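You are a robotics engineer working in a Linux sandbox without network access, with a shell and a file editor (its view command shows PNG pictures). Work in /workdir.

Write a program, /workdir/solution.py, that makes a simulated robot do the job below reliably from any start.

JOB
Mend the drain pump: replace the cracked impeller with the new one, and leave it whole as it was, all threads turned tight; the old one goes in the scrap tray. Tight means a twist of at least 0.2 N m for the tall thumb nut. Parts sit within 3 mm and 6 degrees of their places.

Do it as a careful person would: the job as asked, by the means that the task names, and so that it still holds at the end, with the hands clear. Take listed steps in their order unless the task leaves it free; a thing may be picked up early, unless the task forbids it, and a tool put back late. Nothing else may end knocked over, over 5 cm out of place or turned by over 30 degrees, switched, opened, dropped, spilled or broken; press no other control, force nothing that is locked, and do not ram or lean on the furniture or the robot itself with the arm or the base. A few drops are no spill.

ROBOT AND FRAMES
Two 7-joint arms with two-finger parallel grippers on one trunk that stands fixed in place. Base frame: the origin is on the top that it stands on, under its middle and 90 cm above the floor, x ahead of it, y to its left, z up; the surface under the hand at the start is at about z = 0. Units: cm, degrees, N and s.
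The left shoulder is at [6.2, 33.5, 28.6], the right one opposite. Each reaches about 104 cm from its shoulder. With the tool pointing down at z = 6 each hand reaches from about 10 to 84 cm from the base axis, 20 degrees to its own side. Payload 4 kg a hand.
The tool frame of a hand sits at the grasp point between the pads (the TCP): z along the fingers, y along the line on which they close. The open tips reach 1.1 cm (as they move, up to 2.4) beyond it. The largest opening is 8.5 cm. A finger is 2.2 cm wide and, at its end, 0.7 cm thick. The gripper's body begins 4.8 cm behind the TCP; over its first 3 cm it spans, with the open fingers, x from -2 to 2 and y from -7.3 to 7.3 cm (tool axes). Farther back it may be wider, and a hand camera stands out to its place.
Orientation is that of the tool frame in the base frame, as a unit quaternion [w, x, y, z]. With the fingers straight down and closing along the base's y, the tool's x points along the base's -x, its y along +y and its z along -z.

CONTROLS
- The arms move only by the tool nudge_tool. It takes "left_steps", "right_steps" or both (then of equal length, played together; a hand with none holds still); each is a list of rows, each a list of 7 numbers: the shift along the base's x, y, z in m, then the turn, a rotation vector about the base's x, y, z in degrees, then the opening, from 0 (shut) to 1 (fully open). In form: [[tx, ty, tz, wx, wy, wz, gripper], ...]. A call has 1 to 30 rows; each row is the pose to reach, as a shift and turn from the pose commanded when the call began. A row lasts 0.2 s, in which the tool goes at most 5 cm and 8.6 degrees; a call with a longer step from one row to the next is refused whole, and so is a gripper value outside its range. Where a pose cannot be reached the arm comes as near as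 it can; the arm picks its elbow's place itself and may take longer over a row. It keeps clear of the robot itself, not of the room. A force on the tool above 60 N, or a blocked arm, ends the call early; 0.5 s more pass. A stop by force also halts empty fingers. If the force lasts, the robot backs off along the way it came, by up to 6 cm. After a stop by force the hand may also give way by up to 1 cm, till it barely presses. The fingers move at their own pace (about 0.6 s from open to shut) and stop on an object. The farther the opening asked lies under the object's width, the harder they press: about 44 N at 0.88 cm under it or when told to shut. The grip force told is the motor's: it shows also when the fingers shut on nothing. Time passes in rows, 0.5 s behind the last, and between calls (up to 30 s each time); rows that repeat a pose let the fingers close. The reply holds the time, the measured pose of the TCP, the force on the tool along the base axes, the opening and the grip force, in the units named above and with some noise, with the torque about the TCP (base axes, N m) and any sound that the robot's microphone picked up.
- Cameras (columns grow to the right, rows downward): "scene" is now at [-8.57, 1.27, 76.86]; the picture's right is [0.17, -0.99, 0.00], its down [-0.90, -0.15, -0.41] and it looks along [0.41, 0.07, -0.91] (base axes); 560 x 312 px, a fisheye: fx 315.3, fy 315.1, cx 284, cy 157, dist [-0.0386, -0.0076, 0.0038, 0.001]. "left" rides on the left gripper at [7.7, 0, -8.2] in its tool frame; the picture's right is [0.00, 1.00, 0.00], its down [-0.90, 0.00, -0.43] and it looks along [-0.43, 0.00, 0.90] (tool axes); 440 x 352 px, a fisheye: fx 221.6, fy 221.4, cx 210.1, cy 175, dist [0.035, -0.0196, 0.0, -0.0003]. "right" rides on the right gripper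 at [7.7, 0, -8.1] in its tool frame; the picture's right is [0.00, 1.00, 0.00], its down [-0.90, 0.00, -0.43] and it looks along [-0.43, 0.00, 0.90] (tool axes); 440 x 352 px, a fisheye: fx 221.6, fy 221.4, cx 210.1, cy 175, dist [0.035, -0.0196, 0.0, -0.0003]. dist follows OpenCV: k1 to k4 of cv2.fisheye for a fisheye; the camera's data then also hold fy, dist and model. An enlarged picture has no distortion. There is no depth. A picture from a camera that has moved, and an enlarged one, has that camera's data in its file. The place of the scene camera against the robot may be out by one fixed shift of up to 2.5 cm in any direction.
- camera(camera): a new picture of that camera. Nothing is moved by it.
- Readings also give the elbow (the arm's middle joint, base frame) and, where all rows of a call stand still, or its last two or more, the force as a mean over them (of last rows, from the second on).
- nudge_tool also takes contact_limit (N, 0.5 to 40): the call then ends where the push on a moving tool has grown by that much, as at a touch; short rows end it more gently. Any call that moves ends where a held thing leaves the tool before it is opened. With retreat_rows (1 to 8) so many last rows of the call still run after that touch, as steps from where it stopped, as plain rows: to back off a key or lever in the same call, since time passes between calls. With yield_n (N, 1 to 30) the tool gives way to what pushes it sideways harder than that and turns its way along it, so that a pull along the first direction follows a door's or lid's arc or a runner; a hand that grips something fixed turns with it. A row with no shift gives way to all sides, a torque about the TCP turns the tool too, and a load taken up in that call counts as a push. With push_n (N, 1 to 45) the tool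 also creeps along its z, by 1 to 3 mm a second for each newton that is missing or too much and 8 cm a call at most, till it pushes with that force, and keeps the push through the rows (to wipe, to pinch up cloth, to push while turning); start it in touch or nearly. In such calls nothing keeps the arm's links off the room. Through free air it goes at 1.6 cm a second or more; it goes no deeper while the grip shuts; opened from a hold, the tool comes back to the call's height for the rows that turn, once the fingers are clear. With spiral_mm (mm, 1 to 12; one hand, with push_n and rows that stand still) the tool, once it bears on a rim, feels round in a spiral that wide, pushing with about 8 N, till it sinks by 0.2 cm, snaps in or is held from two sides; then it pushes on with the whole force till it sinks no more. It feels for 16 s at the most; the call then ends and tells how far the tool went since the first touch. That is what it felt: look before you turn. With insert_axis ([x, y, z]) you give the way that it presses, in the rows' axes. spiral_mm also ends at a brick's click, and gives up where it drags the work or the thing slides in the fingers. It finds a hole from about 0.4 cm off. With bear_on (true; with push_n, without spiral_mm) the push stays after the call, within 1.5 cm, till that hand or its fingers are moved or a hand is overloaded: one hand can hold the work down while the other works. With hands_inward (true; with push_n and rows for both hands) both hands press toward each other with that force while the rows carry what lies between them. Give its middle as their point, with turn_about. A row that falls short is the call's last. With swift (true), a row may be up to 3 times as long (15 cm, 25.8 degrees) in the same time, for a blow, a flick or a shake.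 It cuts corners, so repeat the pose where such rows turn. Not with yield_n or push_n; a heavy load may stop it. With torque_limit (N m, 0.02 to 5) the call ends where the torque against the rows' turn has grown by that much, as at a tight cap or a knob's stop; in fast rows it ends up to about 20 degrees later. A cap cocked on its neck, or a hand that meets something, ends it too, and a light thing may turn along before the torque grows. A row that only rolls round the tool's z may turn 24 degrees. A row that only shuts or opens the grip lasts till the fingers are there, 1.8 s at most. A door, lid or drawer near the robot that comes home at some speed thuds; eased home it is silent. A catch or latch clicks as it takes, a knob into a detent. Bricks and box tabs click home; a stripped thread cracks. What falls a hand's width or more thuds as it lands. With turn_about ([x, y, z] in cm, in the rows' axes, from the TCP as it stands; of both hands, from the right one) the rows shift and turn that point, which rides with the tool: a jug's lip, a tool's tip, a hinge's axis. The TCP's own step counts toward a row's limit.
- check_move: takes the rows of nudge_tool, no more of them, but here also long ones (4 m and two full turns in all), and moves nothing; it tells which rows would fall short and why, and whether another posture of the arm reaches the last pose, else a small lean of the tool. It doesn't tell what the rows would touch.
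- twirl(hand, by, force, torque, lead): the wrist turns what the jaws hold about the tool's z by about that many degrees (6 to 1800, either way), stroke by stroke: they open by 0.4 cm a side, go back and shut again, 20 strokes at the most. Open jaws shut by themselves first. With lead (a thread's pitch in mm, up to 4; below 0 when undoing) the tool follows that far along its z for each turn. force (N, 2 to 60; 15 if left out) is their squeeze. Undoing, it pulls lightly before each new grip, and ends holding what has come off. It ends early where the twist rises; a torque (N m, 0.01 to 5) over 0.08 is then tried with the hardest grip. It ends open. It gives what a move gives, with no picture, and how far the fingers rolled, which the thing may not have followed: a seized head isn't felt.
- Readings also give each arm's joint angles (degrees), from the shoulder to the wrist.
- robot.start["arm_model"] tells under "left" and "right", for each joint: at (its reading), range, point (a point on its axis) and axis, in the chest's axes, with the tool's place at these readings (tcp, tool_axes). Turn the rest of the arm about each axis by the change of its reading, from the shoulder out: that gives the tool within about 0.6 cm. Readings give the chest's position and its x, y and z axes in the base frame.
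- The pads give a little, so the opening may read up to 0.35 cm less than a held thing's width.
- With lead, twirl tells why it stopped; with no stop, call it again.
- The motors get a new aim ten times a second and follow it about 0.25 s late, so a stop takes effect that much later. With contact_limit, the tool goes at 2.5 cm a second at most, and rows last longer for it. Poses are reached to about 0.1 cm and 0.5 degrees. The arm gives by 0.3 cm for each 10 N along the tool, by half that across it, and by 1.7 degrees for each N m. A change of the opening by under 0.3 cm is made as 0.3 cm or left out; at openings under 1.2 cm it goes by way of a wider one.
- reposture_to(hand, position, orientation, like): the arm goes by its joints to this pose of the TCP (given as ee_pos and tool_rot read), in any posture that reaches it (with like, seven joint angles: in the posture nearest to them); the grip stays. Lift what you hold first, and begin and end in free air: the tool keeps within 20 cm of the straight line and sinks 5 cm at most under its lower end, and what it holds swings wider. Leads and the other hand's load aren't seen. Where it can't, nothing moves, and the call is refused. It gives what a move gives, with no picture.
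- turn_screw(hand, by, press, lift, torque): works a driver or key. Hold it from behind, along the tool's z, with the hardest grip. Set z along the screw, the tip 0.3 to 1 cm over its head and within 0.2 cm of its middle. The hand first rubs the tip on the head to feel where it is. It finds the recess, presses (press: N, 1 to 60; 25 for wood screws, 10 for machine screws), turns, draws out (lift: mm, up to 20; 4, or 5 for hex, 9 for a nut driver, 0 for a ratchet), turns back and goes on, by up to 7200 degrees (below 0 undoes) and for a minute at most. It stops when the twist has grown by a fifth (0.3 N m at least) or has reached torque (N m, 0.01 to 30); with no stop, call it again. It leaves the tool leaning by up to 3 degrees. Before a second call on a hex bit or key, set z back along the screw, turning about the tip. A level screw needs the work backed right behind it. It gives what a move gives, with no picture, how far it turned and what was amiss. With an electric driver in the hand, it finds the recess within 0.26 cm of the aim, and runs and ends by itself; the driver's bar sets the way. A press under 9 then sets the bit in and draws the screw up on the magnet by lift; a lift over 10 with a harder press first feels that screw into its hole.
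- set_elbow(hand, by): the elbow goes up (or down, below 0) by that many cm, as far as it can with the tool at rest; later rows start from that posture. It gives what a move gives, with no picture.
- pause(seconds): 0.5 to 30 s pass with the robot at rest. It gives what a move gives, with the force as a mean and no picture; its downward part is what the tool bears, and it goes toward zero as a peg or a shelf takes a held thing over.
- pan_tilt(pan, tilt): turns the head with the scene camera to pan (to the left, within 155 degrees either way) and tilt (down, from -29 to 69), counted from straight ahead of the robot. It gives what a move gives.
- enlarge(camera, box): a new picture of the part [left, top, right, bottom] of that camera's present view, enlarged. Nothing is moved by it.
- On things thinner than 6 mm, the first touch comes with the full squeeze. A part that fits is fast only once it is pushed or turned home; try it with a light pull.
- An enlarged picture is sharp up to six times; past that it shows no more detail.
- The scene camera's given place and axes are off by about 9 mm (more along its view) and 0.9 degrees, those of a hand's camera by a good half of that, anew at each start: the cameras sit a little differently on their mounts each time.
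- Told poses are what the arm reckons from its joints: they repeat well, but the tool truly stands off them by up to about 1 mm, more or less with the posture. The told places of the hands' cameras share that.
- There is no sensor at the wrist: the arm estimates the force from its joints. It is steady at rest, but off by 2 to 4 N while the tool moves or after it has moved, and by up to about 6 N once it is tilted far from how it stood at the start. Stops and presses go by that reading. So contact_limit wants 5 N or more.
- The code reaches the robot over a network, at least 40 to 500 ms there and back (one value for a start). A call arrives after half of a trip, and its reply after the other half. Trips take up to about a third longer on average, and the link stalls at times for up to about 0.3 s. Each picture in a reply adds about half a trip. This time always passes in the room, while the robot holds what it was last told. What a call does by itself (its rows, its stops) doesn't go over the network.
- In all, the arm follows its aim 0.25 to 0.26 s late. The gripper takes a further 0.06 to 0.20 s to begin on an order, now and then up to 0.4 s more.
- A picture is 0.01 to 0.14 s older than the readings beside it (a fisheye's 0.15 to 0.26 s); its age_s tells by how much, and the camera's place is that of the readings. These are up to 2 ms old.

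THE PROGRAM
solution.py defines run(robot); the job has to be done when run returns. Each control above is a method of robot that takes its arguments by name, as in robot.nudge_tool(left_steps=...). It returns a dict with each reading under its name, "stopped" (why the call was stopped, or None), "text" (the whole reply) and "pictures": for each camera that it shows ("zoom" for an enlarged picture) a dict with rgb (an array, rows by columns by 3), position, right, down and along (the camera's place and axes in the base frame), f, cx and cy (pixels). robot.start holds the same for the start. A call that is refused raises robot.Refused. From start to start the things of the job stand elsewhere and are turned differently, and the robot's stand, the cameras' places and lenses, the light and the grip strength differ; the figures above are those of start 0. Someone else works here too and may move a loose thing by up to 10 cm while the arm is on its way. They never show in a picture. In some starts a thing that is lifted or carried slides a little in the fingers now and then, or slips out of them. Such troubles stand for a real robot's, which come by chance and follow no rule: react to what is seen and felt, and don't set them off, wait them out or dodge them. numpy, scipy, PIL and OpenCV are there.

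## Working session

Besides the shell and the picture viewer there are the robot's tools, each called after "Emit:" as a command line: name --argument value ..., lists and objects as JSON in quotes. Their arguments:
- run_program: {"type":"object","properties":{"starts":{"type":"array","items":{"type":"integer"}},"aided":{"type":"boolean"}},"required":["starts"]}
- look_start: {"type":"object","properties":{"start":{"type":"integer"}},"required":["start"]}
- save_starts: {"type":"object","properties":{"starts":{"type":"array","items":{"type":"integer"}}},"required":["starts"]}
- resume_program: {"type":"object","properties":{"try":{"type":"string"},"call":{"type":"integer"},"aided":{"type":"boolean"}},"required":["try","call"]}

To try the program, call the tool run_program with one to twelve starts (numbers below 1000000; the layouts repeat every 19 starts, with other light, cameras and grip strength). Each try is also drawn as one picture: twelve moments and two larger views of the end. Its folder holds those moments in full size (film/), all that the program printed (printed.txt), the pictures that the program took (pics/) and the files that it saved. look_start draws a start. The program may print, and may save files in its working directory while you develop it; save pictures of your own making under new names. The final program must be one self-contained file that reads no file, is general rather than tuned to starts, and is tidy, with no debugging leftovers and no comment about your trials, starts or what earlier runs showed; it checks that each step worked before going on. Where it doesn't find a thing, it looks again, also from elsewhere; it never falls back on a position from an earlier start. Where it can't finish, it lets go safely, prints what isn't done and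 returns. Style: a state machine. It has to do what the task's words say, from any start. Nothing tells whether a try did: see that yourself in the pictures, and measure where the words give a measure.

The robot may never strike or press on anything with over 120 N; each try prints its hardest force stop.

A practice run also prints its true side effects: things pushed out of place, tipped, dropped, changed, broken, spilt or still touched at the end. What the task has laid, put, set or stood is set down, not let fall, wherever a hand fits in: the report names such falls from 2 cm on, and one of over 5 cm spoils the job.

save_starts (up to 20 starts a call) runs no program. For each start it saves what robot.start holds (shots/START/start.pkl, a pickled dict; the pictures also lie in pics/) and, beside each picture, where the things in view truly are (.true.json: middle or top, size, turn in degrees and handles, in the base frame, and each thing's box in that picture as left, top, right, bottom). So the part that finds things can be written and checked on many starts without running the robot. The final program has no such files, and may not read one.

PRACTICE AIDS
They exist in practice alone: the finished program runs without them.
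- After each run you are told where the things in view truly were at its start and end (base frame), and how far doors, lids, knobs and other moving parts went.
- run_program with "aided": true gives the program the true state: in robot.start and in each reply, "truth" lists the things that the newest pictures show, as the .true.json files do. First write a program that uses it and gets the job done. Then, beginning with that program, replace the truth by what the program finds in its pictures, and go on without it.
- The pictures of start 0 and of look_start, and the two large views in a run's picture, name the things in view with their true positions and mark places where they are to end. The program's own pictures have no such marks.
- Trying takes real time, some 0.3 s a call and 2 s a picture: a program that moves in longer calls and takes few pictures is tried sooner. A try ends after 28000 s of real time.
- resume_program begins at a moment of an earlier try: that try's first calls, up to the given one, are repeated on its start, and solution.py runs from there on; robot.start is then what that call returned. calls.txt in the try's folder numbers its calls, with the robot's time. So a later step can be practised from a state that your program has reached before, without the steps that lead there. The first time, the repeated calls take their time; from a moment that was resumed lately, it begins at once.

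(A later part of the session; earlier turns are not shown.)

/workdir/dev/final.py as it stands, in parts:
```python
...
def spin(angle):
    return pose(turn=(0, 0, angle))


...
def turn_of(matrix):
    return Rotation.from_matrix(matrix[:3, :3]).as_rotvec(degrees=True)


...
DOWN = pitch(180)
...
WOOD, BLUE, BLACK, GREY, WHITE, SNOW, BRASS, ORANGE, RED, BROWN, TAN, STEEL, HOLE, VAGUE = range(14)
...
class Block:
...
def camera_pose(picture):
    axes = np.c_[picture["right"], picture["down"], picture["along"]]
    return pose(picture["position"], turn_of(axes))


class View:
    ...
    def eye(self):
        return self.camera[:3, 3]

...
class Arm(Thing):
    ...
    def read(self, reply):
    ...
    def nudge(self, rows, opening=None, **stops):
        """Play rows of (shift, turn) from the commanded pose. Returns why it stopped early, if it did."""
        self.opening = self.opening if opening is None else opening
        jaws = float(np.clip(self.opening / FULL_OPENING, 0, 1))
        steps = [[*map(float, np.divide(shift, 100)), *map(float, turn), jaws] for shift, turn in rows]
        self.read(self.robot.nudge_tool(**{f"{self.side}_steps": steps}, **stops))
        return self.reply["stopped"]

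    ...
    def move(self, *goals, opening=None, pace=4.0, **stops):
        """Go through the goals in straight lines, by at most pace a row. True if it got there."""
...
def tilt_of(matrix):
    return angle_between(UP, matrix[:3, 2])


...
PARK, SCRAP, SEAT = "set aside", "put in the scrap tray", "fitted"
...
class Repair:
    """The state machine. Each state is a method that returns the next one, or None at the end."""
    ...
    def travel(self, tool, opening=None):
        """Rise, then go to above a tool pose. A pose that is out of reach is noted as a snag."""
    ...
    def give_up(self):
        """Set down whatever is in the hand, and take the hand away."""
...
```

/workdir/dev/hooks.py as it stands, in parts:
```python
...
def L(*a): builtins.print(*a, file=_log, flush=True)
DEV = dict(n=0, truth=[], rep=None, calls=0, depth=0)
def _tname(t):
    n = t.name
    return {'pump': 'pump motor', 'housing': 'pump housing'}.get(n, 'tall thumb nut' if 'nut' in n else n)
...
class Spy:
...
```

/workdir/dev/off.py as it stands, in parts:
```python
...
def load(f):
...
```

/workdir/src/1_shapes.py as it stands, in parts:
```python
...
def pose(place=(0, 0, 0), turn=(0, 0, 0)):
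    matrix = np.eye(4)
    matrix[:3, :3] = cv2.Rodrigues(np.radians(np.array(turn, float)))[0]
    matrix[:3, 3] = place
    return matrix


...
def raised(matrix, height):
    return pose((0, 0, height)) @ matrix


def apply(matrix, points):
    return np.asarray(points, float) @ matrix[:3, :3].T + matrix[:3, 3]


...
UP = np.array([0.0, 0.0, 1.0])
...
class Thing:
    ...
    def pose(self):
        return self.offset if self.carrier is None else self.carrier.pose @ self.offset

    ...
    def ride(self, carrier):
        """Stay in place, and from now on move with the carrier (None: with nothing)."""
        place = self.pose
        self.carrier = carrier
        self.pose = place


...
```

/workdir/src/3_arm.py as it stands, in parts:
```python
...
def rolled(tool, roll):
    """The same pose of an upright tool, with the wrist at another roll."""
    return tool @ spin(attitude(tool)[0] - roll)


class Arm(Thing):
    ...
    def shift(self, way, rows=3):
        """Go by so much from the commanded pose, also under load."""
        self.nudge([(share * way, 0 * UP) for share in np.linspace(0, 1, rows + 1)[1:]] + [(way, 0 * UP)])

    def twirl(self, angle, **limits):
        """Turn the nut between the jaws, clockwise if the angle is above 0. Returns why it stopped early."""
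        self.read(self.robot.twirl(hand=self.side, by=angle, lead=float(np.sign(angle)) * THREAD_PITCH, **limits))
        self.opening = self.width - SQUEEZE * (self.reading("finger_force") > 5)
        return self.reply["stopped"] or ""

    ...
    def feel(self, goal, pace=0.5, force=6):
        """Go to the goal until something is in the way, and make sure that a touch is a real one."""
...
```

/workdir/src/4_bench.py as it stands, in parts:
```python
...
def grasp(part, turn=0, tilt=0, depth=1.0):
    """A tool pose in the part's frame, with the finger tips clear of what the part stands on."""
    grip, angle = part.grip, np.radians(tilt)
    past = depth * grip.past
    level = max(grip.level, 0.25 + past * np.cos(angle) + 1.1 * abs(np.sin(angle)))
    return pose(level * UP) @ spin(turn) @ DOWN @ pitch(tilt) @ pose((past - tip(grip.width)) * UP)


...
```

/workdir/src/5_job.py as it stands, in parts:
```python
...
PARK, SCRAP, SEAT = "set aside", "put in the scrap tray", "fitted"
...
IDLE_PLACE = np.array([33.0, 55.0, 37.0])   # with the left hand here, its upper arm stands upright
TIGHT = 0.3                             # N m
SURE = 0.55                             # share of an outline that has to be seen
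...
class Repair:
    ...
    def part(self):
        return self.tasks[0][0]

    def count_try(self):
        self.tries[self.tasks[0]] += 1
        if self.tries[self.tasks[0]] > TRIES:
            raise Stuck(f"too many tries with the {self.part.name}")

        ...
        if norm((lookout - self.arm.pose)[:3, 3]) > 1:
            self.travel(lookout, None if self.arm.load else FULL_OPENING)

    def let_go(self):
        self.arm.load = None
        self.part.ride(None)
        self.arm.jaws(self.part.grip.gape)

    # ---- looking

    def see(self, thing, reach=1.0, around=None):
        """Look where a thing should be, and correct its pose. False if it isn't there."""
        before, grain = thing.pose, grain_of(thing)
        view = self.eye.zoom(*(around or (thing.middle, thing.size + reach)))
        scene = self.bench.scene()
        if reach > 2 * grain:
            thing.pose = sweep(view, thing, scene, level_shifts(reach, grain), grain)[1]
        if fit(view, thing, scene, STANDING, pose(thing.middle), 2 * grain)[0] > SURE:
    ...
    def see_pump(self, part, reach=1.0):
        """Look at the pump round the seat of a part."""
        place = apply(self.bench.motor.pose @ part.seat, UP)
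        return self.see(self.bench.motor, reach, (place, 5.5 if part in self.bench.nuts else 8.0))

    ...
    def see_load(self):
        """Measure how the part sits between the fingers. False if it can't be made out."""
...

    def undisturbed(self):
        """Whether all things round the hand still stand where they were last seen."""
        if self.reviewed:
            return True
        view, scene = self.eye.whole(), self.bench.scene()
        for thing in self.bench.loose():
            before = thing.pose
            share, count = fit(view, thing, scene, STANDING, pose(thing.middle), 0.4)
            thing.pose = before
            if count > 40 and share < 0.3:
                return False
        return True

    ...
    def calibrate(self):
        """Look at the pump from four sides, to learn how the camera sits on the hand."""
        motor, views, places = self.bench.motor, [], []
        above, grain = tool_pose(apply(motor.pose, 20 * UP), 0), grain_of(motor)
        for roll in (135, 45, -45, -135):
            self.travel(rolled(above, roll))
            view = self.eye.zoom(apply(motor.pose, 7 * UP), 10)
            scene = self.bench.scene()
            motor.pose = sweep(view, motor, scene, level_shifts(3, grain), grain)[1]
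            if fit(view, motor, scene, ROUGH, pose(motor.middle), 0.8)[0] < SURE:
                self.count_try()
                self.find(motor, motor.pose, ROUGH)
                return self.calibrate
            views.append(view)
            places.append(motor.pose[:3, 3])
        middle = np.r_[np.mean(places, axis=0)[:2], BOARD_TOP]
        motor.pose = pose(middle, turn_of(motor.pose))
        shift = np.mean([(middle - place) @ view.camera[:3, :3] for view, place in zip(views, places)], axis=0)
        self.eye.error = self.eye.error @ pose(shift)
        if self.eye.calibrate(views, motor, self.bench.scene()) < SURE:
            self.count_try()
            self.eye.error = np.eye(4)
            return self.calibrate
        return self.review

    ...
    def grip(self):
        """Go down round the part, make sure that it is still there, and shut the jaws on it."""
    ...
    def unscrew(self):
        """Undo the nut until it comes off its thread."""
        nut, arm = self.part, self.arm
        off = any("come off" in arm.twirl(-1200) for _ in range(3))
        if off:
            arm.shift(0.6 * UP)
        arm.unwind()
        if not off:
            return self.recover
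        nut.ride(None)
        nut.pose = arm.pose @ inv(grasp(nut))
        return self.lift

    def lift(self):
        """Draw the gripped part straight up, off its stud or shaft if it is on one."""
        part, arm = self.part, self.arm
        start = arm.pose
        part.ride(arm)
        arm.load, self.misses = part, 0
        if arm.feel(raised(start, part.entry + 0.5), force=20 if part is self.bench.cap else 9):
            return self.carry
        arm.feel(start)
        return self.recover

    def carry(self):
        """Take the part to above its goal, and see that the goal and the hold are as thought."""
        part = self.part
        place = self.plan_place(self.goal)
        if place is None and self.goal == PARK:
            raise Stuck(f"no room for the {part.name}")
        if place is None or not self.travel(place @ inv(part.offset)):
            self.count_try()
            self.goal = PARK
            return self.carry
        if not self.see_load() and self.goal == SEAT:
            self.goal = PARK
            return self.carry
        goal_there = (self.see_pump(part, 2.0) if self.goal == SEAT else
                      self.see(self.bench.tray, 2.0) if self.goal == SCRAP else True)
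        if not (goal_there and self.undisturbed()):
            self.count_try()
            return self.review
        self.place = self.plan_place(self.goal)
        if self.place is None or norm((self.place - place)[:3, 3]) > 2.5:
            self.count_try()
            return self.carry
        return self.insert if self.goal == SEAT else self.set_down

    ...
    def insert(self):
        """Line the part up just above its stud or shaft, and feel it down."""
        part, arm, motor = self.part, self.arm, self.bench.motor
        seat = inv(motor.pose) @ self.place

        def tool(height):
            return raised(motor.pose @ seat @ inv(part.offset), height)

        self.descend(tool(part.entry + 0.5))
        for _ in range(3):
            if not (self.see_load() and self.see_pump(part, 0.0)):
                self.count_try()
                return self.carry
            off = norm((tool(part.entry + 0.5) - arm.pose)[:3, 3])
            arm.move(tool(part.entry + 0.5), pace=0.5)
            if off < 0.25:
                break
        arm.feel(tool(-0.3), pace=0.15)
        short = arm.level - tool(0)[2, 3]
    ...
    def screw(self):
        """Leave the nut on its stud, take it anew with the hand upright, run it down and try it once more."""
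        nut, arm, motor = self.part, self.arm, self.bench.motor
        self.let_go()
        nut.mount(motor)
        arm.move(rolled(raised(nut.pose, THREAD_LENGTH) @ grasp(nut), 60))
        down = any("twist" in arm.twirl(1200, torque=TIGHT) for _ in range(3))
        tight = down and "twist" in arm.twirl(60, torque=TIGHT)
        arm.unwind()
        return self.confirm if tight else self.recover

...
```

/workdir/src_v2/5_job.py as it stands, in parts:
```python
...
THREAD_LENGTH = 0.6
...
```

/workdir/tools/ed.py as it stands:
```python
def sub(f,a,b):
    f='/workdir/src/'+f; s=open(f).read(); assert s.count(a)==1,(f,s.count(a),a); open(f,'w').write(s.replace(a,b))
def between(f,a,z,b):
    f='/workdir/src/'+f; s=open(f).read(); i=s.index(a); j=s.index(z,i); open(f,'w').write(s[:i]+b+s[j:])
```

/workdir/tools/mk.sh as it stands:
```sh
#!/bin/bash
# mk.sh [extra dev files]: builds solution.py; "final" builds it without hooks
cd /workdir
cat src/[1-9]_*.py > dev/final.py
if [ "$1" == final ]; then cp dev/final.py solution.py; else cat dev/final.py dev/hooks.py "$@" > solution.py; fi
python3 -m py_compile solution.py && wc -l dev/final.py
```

```bash
cd /workdir; python3 - <<'EOF'
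import sys; sys.path.insert(0,'tools')
from ed import *
sub('5_job.py','''    # ---- looking
''','''    def turn_nut(self, angle, until, **limits):
        """Twirl the nut on its stud, setting the hand back to its height now and then, until it stops so."""
        nut, arm = self.part, self.arm
        level = (self.bench.motor.pose @ nut.seat @ grasp(nut))[2, 3] + THREAD_LENGTH / 2
        for _ in range(TWIRLS):
            if abs(level - arm.level) > 0.15:
                arm.shift((level - arm.level) * UP, 1)
            if until in arm.twirl(angle, **limits):
                return True
        return False

    # ---- looking
''')
sub('5_job.py','''off = any("come off" in arm.twirl(-1200) for _ in range(3))''','''off = self.turn_nut(-1200, "come off")''')
sub('5_job.py','''        down = any("twist" in arm.twirl(1200, torque=TIGHT) for _ in range(3))
        tight = down and "twist" in arm.twirl(60, torque=TIGHT)
''','''        tight = self.turn_nut(1200, "twist", torque=TIGHT) and self.turn_nut(60, "twist", torque=TIGHT)
''')
sub('5_job.py','''rolled(raised(nut.pose, THREAD_LENGTH) @ grasp(nut), 60)''','''rolled(raised(nut.pose, THREAD_LENGTH / 2) @ grasp(nut), 60)''')
sub('5_job.py','''TIGHT = 0.3 ''','''TWIRLS = 5                              # enough for a whole thread
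ASIDE = (0, 0, 0.12, -0.12)             # where the tries of an insertion aim, along the line of sight
TIGHT = 0.3 ''')
sub('5_job.py','''        part.ride(arm)
''','''        part.ride(arm)
        part.offset = pose((0, -apply(part.offset, part.grip.level * UP)[1], 0)) @ part.offset
''')
sub('5_job.py','''"""Draw the gripped part straight up, off its stud or shaft if it is on one."""''','''"""Draw the part, which the jaws have centred, straight up: off its stud or shaft if it is on one."""''')
sub('5_job.py','''    def undisturbed(self):''','''    def hold_known(self):
        """Whether the part is seen between the fingers, or has been taken anew often enough to go by feel."""
        return self.see_load() or self.tries[self.tasks[0]] > 3

    def undisturbed(self):''')
sub('5_job.py','if not self.see_load() and self.goal == SEAT:','if not self.hold_known() and self.goal == SEAT:')
sub('5_job.py','if not (self.see_load() and self.see_pump(part, 0.0)):','if not (self.hold_known() and self.see_pump(part, 0.0)):')
sub('5_job.py','''            return raised(motor.pose @ seat @ inv(part.offset), height)
''','''            return raised(motor.pose @ seat @ inv(part.offset), height) @ pose((ASIDE[self.misses], 0, 0))
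''')
sub('5_job.py','''        self.count_try()
        self.misses += 1
        arm.feel(tool(part.entry + 0.5), force=20)
        if self.misses < 3:
''','''        self.count_try()
        arm.feel(tool(part.entry + 0.5), force=20)
        self.misses += 1
        if self.misses < len(ASIDE):
''')
EOF
tools/mk.sh; grep -n "^==" runs/011_start17/log.txt | sed -n '34,52p' | cut -c1-120; sed -n '/^== approach \[new imp/,+3p' runs/011_start17/log.txt | cut -c1-200
```

```text
1326 dev/final.py
173:== lift [shaft cap set aside] goal set aside tries 1 t 817 call 144
175:== carry [shaft cap set aside] goal set aside tries 1 t 818 call 145
180:== set_down [shaft cap set aside] goal set aside tries 1 t 822 call 149
189:== approach [cracked impeller put in the scrap tray] goal set aside tries 0 t 835 call 157
193:== grip [cracked impeller put in the scrap tray] goal put in the scrap tray tries 1 t 837 call 160
198:== lift [cracked impeller put in the scrap tray] goal put in the scrap tray tries 1 t 842 call 164
200:== carry [cracked impeller put in the scrap tray] goal put in the scrap tray tries 1 t 845 call 165
206:== set_down [cracked impeller put in the scrap tray] goal put in the scrap tray tries 1 t 848 call 170
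216:== approach [new impeller fitted] goal put in the scrap tray tries 0 t 863 call 179
220:== grip [new impeller fitted] goal fitted tries 1 t 867 call 182
226:== lift [new impeller fitted] goal fitted tries 1 t 876 call 187
228:== carry [new impeller fitted] goal fitted tries 1 t 878 call 188
234:== insert [new impeller fitted] goal fitted tries 1 t 883 call 193
244:== confirm [new impeller fitted] goal fitted tries 1 t 896 call 202
250:== approach [shaft cap fitted] goal fitted tries 0 t 898 call 206
254:== grip [shaft cap fitted] goal fitted tries 1 t 903 call 209
259:== lift [shaft cap fitted] goal fitted tries 1 t 910 call 213
261:== carry [shaft cap fitted] goal fitted tries 1 t 912 call 214
267:== insert [shaft cap fitted] goal fitted tries 1 t 916 call 219
== approach [new impeller fitted] goal put in the scrap tray tries 0 t 863 call 179
   .180 t867 15r [  2.19 -49.94   0.14] [-11.1  -3.9 -99.5] g6.2  -> p[24.51, -19.39, 13.62] F[-0.3, 0.7, 2.0] Tz-0.01 w6.29 J7 22 J3 18
  #58 see new impeller True 0.96/695 at [ 24.4  -19.57   1.8 ] yaw -0.8 tilt 0.0 | err [ 0.   -0.07 -0.  ] true yaw -1 tilt 0 cpu 0.2
  #59 undisturbed True 0.00/0 0.00/0 0.00/0 0.00/0 0.71/161 0.96/178 0.00/0 0.00/0 0.87/695
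```

```bash
cd /workdir; cat > tools/state.py <<'EOF'
# state.py RUN PIC: writes dev/state.py, which rebuilds a Repair from that picture's stored state
import sys,pickle,base64,numpy as np
sys.path.insert(0,'/workdir/dev')
from final import *
p=pickle.load(open(f'/workdir/runs/{sys.argv[1]}/p{int(sys.argv[2]):03d}.pkl','rb'))
err=inv(camera_pose(p['picture']))@p['camera']
d=dict(state={k:(c,None if o is None else o.tolist()) for k,(c,o) in p['state'].items()},board=p['board'].tolist(),error=err.tolist())
open('/workdir/dev/state.py','w').write('''
SAVED = %r
def resume(robot):
    spy = Spy(robot); spy.start = dict(robot.start); spy.start['pictures'] = robot.camera(camera='right')['pictures']
    DEV['rep'] = rep = Repair(spy); b = rep.bench; rep.eye.error = np.array(SAVED['error'])
    names = {t.name: t for t in b.things}; names['hand'] = rep.arm
    for n, (c, o) in SAVED['state'].items():
        names[n].carrier = None if c is None else names[c]; names[n].offset = None if o is None else np.array(o)
    b.board.solids = [Block(BLUE, *SAVED['board'])]
    return rep, names
''' % d)
EOF
python3 tools/state.py 011_start17 57; sed -n '176,180p' runs/011_start17/calls.txt
cat > dev/drop.py <<'EOF'

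def drop_test(rep, part, at, lean, height, yaw=None):
    """pick the part up, let it fall at a place, and have the program stand it upright on the board"""
    arm, bench = rep.arm, rep.bench
    L(f'######## DROP {part.name} at {at} lean {lean} height {height}')
    rep.tasks = [(part, PARK)]; rep.tries.clear(); bench.snags.clear(); armed = [True]
    carry = rep.carry
    def rigged():
        if not armed: return carry()
        armed.clear()
        tool = pose(np.r_[at, 0], lean) @ pose(turn=turn_of(arm.pose))
        if yaw is not None: tool = pose(np.r_[at, 0], lean) @ spin(yaw) @ DOWN
        tool = raised(tool, height - (tool @ part.offset)[2, 3]); tool[:2, 3] += np.array(at) - (tool @ part.offset)[:2, 3]
        rep.travel(tool); arm.move(tool)
        part.ride(None); arm.load = None
        arm.nudge([(k * np.array([0, 0.4, 0.1]), 0 * UP) for k in range(1, 6)], part.grip.width + 0.7)
        arm.read(rep.robot.pause(seconds=1.5)); rep.robot.camera(camera='right')
        L('   TRUTH after drop', [(x['centre'], x['yaw'], x['tilt']) for x in DEV['truth'] if x['name'] == _tname(part)])
        raise Slipped
    def choose():
        if armed or tilt_of(part.pose) > 5 or part.pose[2, 3] > 1.1: return rep.approach
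        return None
    rep.carry, rep.choose = rigged, choose
    t0 = arm.reply['clock']; state = rep.approach; ok = True
    while state:
        try: state = state()
        except Slipped: state = rep.recover
        except (Stuck, rep.robot.Refused) as e:
            L('######## FAILED', repr(e)); ok = False
            try: rep.give_up()
            except Exception as e: L('  give_up', repr(e))
            break
    del rep.carry, rep.choose
    if part.offset is None: bench.things.remove(part)
    L('######## RESULT', part.name, ok, 'took', round(arm.reply['clock'] - t0), 'tries', sum(rep.tries.values()))
EOF
cat > dev/x3.py <<'EOF'

def run(robot):
    rep, N = resume(robot); b = rep.bench; px, py = b.motor.pose[:2, 3]
    for name, at, lean, h in [('thumb nut 1', (30, -10), (0, 0, 0), 11), ('shaft cap', (22, -12), (0, 0, 0), 11), ('housing', (30, -22), (0, 0, 0), 11), ('new impeller', (34, 27), (0, 0, 0), 11),
                              ('thumb nut 2', (30, 40), (35, 0, 0), 6), ('shaft cap', (28, -12), (0, -45, 0), 5), ('housing', (28, -20), (-50, 0, 0), 8), ('new impeller', (33, -10), (0, -55, 0), 8)]:
        if N[name] in b.things: drop_test(rep, N[name], at, lean, h)
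EOF
tools/mk.sh dev/state.py dev/drop.py dev/x3.py
```

```text
176 860.8 s nudge_tool
177 861.8 s nudge_tool
178 863.1 s nudge_tool
179 863.2 s enlarge
180 867.1 s nudge_tool
1326 dev/final.py
```

Emit:
resume_program --try "011_start17" --call 178 --aided true

```text
start 17: the program crashed; ended at 1588 s after 299 calls; force stops 0; side effects: none; picture: runs/012_start17/film.png
truly, at the start (base frame, cm): pump motor middle [27.0, 11.5, 5.4], turned -91.0 degrees; new impeller middle [24.4, -19.5, 1.8], turned -91.0 degrees; pump housing middle [27.1, 11.5, 10.4], turned -91.0 degrees; shaft cap middle [27.0, 11.5, 9.9], turned -91.0 degrees; tall thumb nut middle [32.4, 11.4, 9.9], turned -91.0 degrees; tall thumb nut middle [24.8, 16.4, 9.9], turned -91.0 degrees; tall thumb nut middle [24.6, 6.6, 9.9], turned -91.0 degrees; cracked impeller middle [27.0, 11.5, 8.2], turned -91.0 degrees; scrap top [22.3, 30.5, 1.3], turned -91.0 degrees; starch trigger middle [40.4, 60.3, 18.1], turned to -0.0 degrees (shut 0.0, open 20.0); stain remover trigger middle [56.5, 59.7, 18.1], turned to -0.0 degrees (shut 0.0, open 20.0); blue project board middle [28.0, 11.4, 0.5], turned -91.0 degrees; starch spray bottle middle [43.9, 61.0, 11.6], turned -170.0 degrees; leaflet middle [54.0, -12.8, 13.7], turned -90.0 degrees; iron heat dial middle [57.5, 28.5, 7.9], turned to 0.0 degrees (shut 0.0, open 270.0); iron plug middle [67.8, -5.0, 17.2], turned -90.0 degrees
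truly, at the end (base frame, cm): pump motor middle [27.0, 11.5, 5.4], turned -91.0 degrees; new impeller middle [39.9, 27.4, 3.1], turned -28.0 degrees; pump housing middle [35.1, -16.4, 3.8], turned 8.0 degrees; shaft cap middle [22.1, -11.6, 1.7], turned -134.0 degrees; tall thumb nut middle [29.5, 2.1, 2.1], turned -102.0 degrees; tall thumb nut middle [30.0, 39.1, 3.2], turned -67.0 degrees; tall thumb nut middle [20.0, -1.9, 3.2], turned -89.0 degrees; cracked impeller middle [22.5, 30.6, 2.2], turned -51.0 degrees; scrap top [22.3, 30.6, 1.3], turned -91.0 degrees; starch trigger middle [40.4, 60.3, 18.1], turned to -0.0 degrees (shut 0.0, open 20.0); blue project board middle [28.0, 11.4, 0.5], turned -91.0 degrees; starch spray bottle middle [43.9, 61.0, 11.6], turned -170.0 degrees; stain remover trigger middle [56.5, 59.7, 18.1], turned to -0.0 degrees (shut 0.0, open 20.0); leaflet middle [54.0, -12.8, 13.7], turned -90.0 degrees; clothes brush middle [26.0, 61.0, 1.8], turned -176.0 degrees; lint roller middle [22.0, -45.0, 2.6], turned -85.0 degrees
truly, parts that move: starch trigger turns from 0 (shut) to 20 (open) degrees: -0 at the start, -0 to -0 on the way, -0 at the end; stain remover trigger turns from 0 (shut) to 20 (open) degrees: -0 at the start, -0 to -0 on the way, -0 at the end; iron heat dial turns from 0 (shut) to 270 (open) degrees: 0 at the start, 0 to 0 on the way, 0 at the end; steamer lid turns from 0 (shut) to 95 (open) degrees: -0 at the start, -0 to -0 on the way, -0 at the end; steamer switch turns from 0 (shut) to 50 (open) degrees: -0 at the start, -0 to -0 on the way, -0 at the end; steam button slides from 0 (shut) to 3 (open) mm: -0 at the start, -0 to -0 on the way, -0 at the end
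Traceback (most recent call last):
  File "solution.py", line 1477, in run
    if N[name] in b.things: drop_test(rep, N[name], at, lean, h)
                            ~~~~~~~~~^^^^^^^^^^^^^^^^^^^^^^^^^^^
  File "solution.py", line 1462, in drop_test
    try: state = state()
                 ~~~~~^^
  File "solution.py", line 1409, in g
    try: r = f(self)
             ~^^^^^^
  File "solution.py", line 1139, in approach
    if not (self.see_part(part, 2.0) and self.undisturbed()):
                                         ~~~~~~~~~~~~~~~~^^
  File "solution.py", line 1401, in _und2
    DEV['fits'] = []; r = _und(self); L(f"  #{DEV['n']} undisturbed {r} {' '.join(DEV['fits'])}"); return r
                          ~~~~^^^^^^
  File "solution.py", line 950, in undisturbed
    share, count = fit(view, thing, scene, STANDING, pose(thing.middle), 0.4)
                                                          ^^^^^^^^^^^^
  File "solution.py", line 180, in middle
    return apply(self.pose, UP * self.height / 2)
  File "solution.py", line 41, in apply
    return np.asarray(points, float) @ matrix[:3, :3].T + matrix[:3, 3]
                                       ~~~~~~^^^^^^^^
TypeError: 'NoneType' object is not subscriptable
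```

```bash
cd /workdir; ls; wc -l src/*; grep "########\|TRUTH after\|^==" runs/012_start17/log.txt | cut -c1-260 | head -150
```

```text
__pycache__
dev
pics
runs
shots
solution.py
src
src_v1
src_v2
start0
tools
v
  277 src/1_shapes.py
  209 src/2_sight.py
  154 src/3_arm.py
  140 src/4_bench.py
  546 src/5_job.py
 1326 total
######## DROP thumb nut 1 at (30, -10) lean (0, 0, 0) height 11
== approach [thumb nut 1 set aside] goal None tries 0 t 863 call 0
== grip [thumb nut 1 set aside] goal set aside tries 1 t 867 call 3
== lift [thumb nut 1 set aside] goal set aside tries 1 t 874 call 7
   TRUTH after drop [([29.5, 2.1, 2.1], -102.0, 90), ([33.5, 24.9, 3.2], -65.0, 0), ([20.0, -1.9, 3.2], -89.0, 0)]
== recover [thumb nut 1 set aside] goal set aside tries 1 t 883 call 14
== review [thumb nut 1 set aside] goal set aside tries 1 t 888 call 20
== approach [thumb nut 1 set aside] goal set aside tries 1 t 900 call 32
######## FAILED Stuck('no way to get at the thumb nut 1')
== give_up [thumb nut 1 set aside] goal set aside tries 2 t 900 call 32
######## RESULT thumb nut 1 False took 40 tries 2
######## DROP shaft cap at (22, -12) lean (0, 0, 0) height 11
== approach [shaft cap set aside] goal set aside tries 0 t 904 call 34
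== grip [shaft cap set aside] goal set aside tries 1 t 906 call 36
== lift [shaft cap set aside] goal set aside tries 1 t 915 call 41
   TRUTH after drop [([22.1, -11.6, 1.7], -134.0, 0)]
== recover [shaft cap set aside] goal set aside tries 1 t 925 call 48
== review [shaft cap set aside] goal set aside tries 1 t 929 call 53
######## RESULT shaft cap True took 34 tries 1
######## DROP housing at (30, -22) lean (0, 0, 0) height 11
== approach [housing set aside] goal set aside tries 0 t 937 call 65
== grip [housing set aside] goal set aside tries 1 t 940 call 67
== lift [housing set aside] goal set aside tries 1 t 947 call 72
   TRUTH after drop [([30.6, -21.6, 4.8], -115.0, 6)]
== recover [housing set aside] goal set aside tries 1 t 957 call 79
== review [housing set aside] goal set aside tries 1 t 961 call 84
######## RESULT housing True took 36 tries 1
######## DROP new impeller at (34, 27) lean (0, 0, 0) height 11
== approach [new impeller set aside] goal set aside tries 0 t 974 call 96
== grip [new impeller set aside] goal set aside tries 1 t 976 call 98
== lift [new impeller set aside] goal set aside tries 1 t 985 call 103
   TRUTH after drop [([39.9, 27.4, 3.1], -28.0, 102)]
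== recover [new impeller set aside] goal set aside tries 1 t 999 call 111
== review [new impeller set aside] goal set aside tries 1 t 1003 call 117
== approach [new impeller set aside] goal set aside tries 1 t 1133 call 164
== review [new impeller set aside] goal set aside tries 2 t 1153 call 167
######## FAILED Stuck("can't find the housing")
== give_up [new impeller set aside] goal set aside tries 2 t 1329 call 220
######## RESULT new impeller False took 379 tries 2
######## DROP thumb nut 2 at (30, 40) lean (35, 0, 0) height 6
== approach [thumb nut 2 set aside] goal set aside tries 0 t 1353 call 222
== grip [thumb nut 2 set aside] goal set aside tries 1 t 1356 call 224
== lift [thumb nut 2 set aside] goal set aside tries 1 t 1362 call 228
   TRUTH after drop [([29.5, 2.1, 2.1], -102.0, 90), ([30.0, 39.1, 3.2], -67.0, 0), ([20.0, -1.9, 3.2], -89.0, 0)]
== recover [thumb nut 2 set aside] goal set aside tries 1 t 1372 call 235
== review [thumb nut 2 set aside] goal set aside tries 1 t 1377 call 240
######## FAILED Stuck("can't find the housing")
== give_up [thumb nut 2 set aside] goal set aside tries 1 t 1559 call 293
######## RESULT thumb nut 2 False took 231 tries 1
######## DROP shaft cap at (28, -12) lean (0, -45, 0) height 5
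== approach [shaft cap set aside] goal set aside tries 0 t 1584 call 295
```

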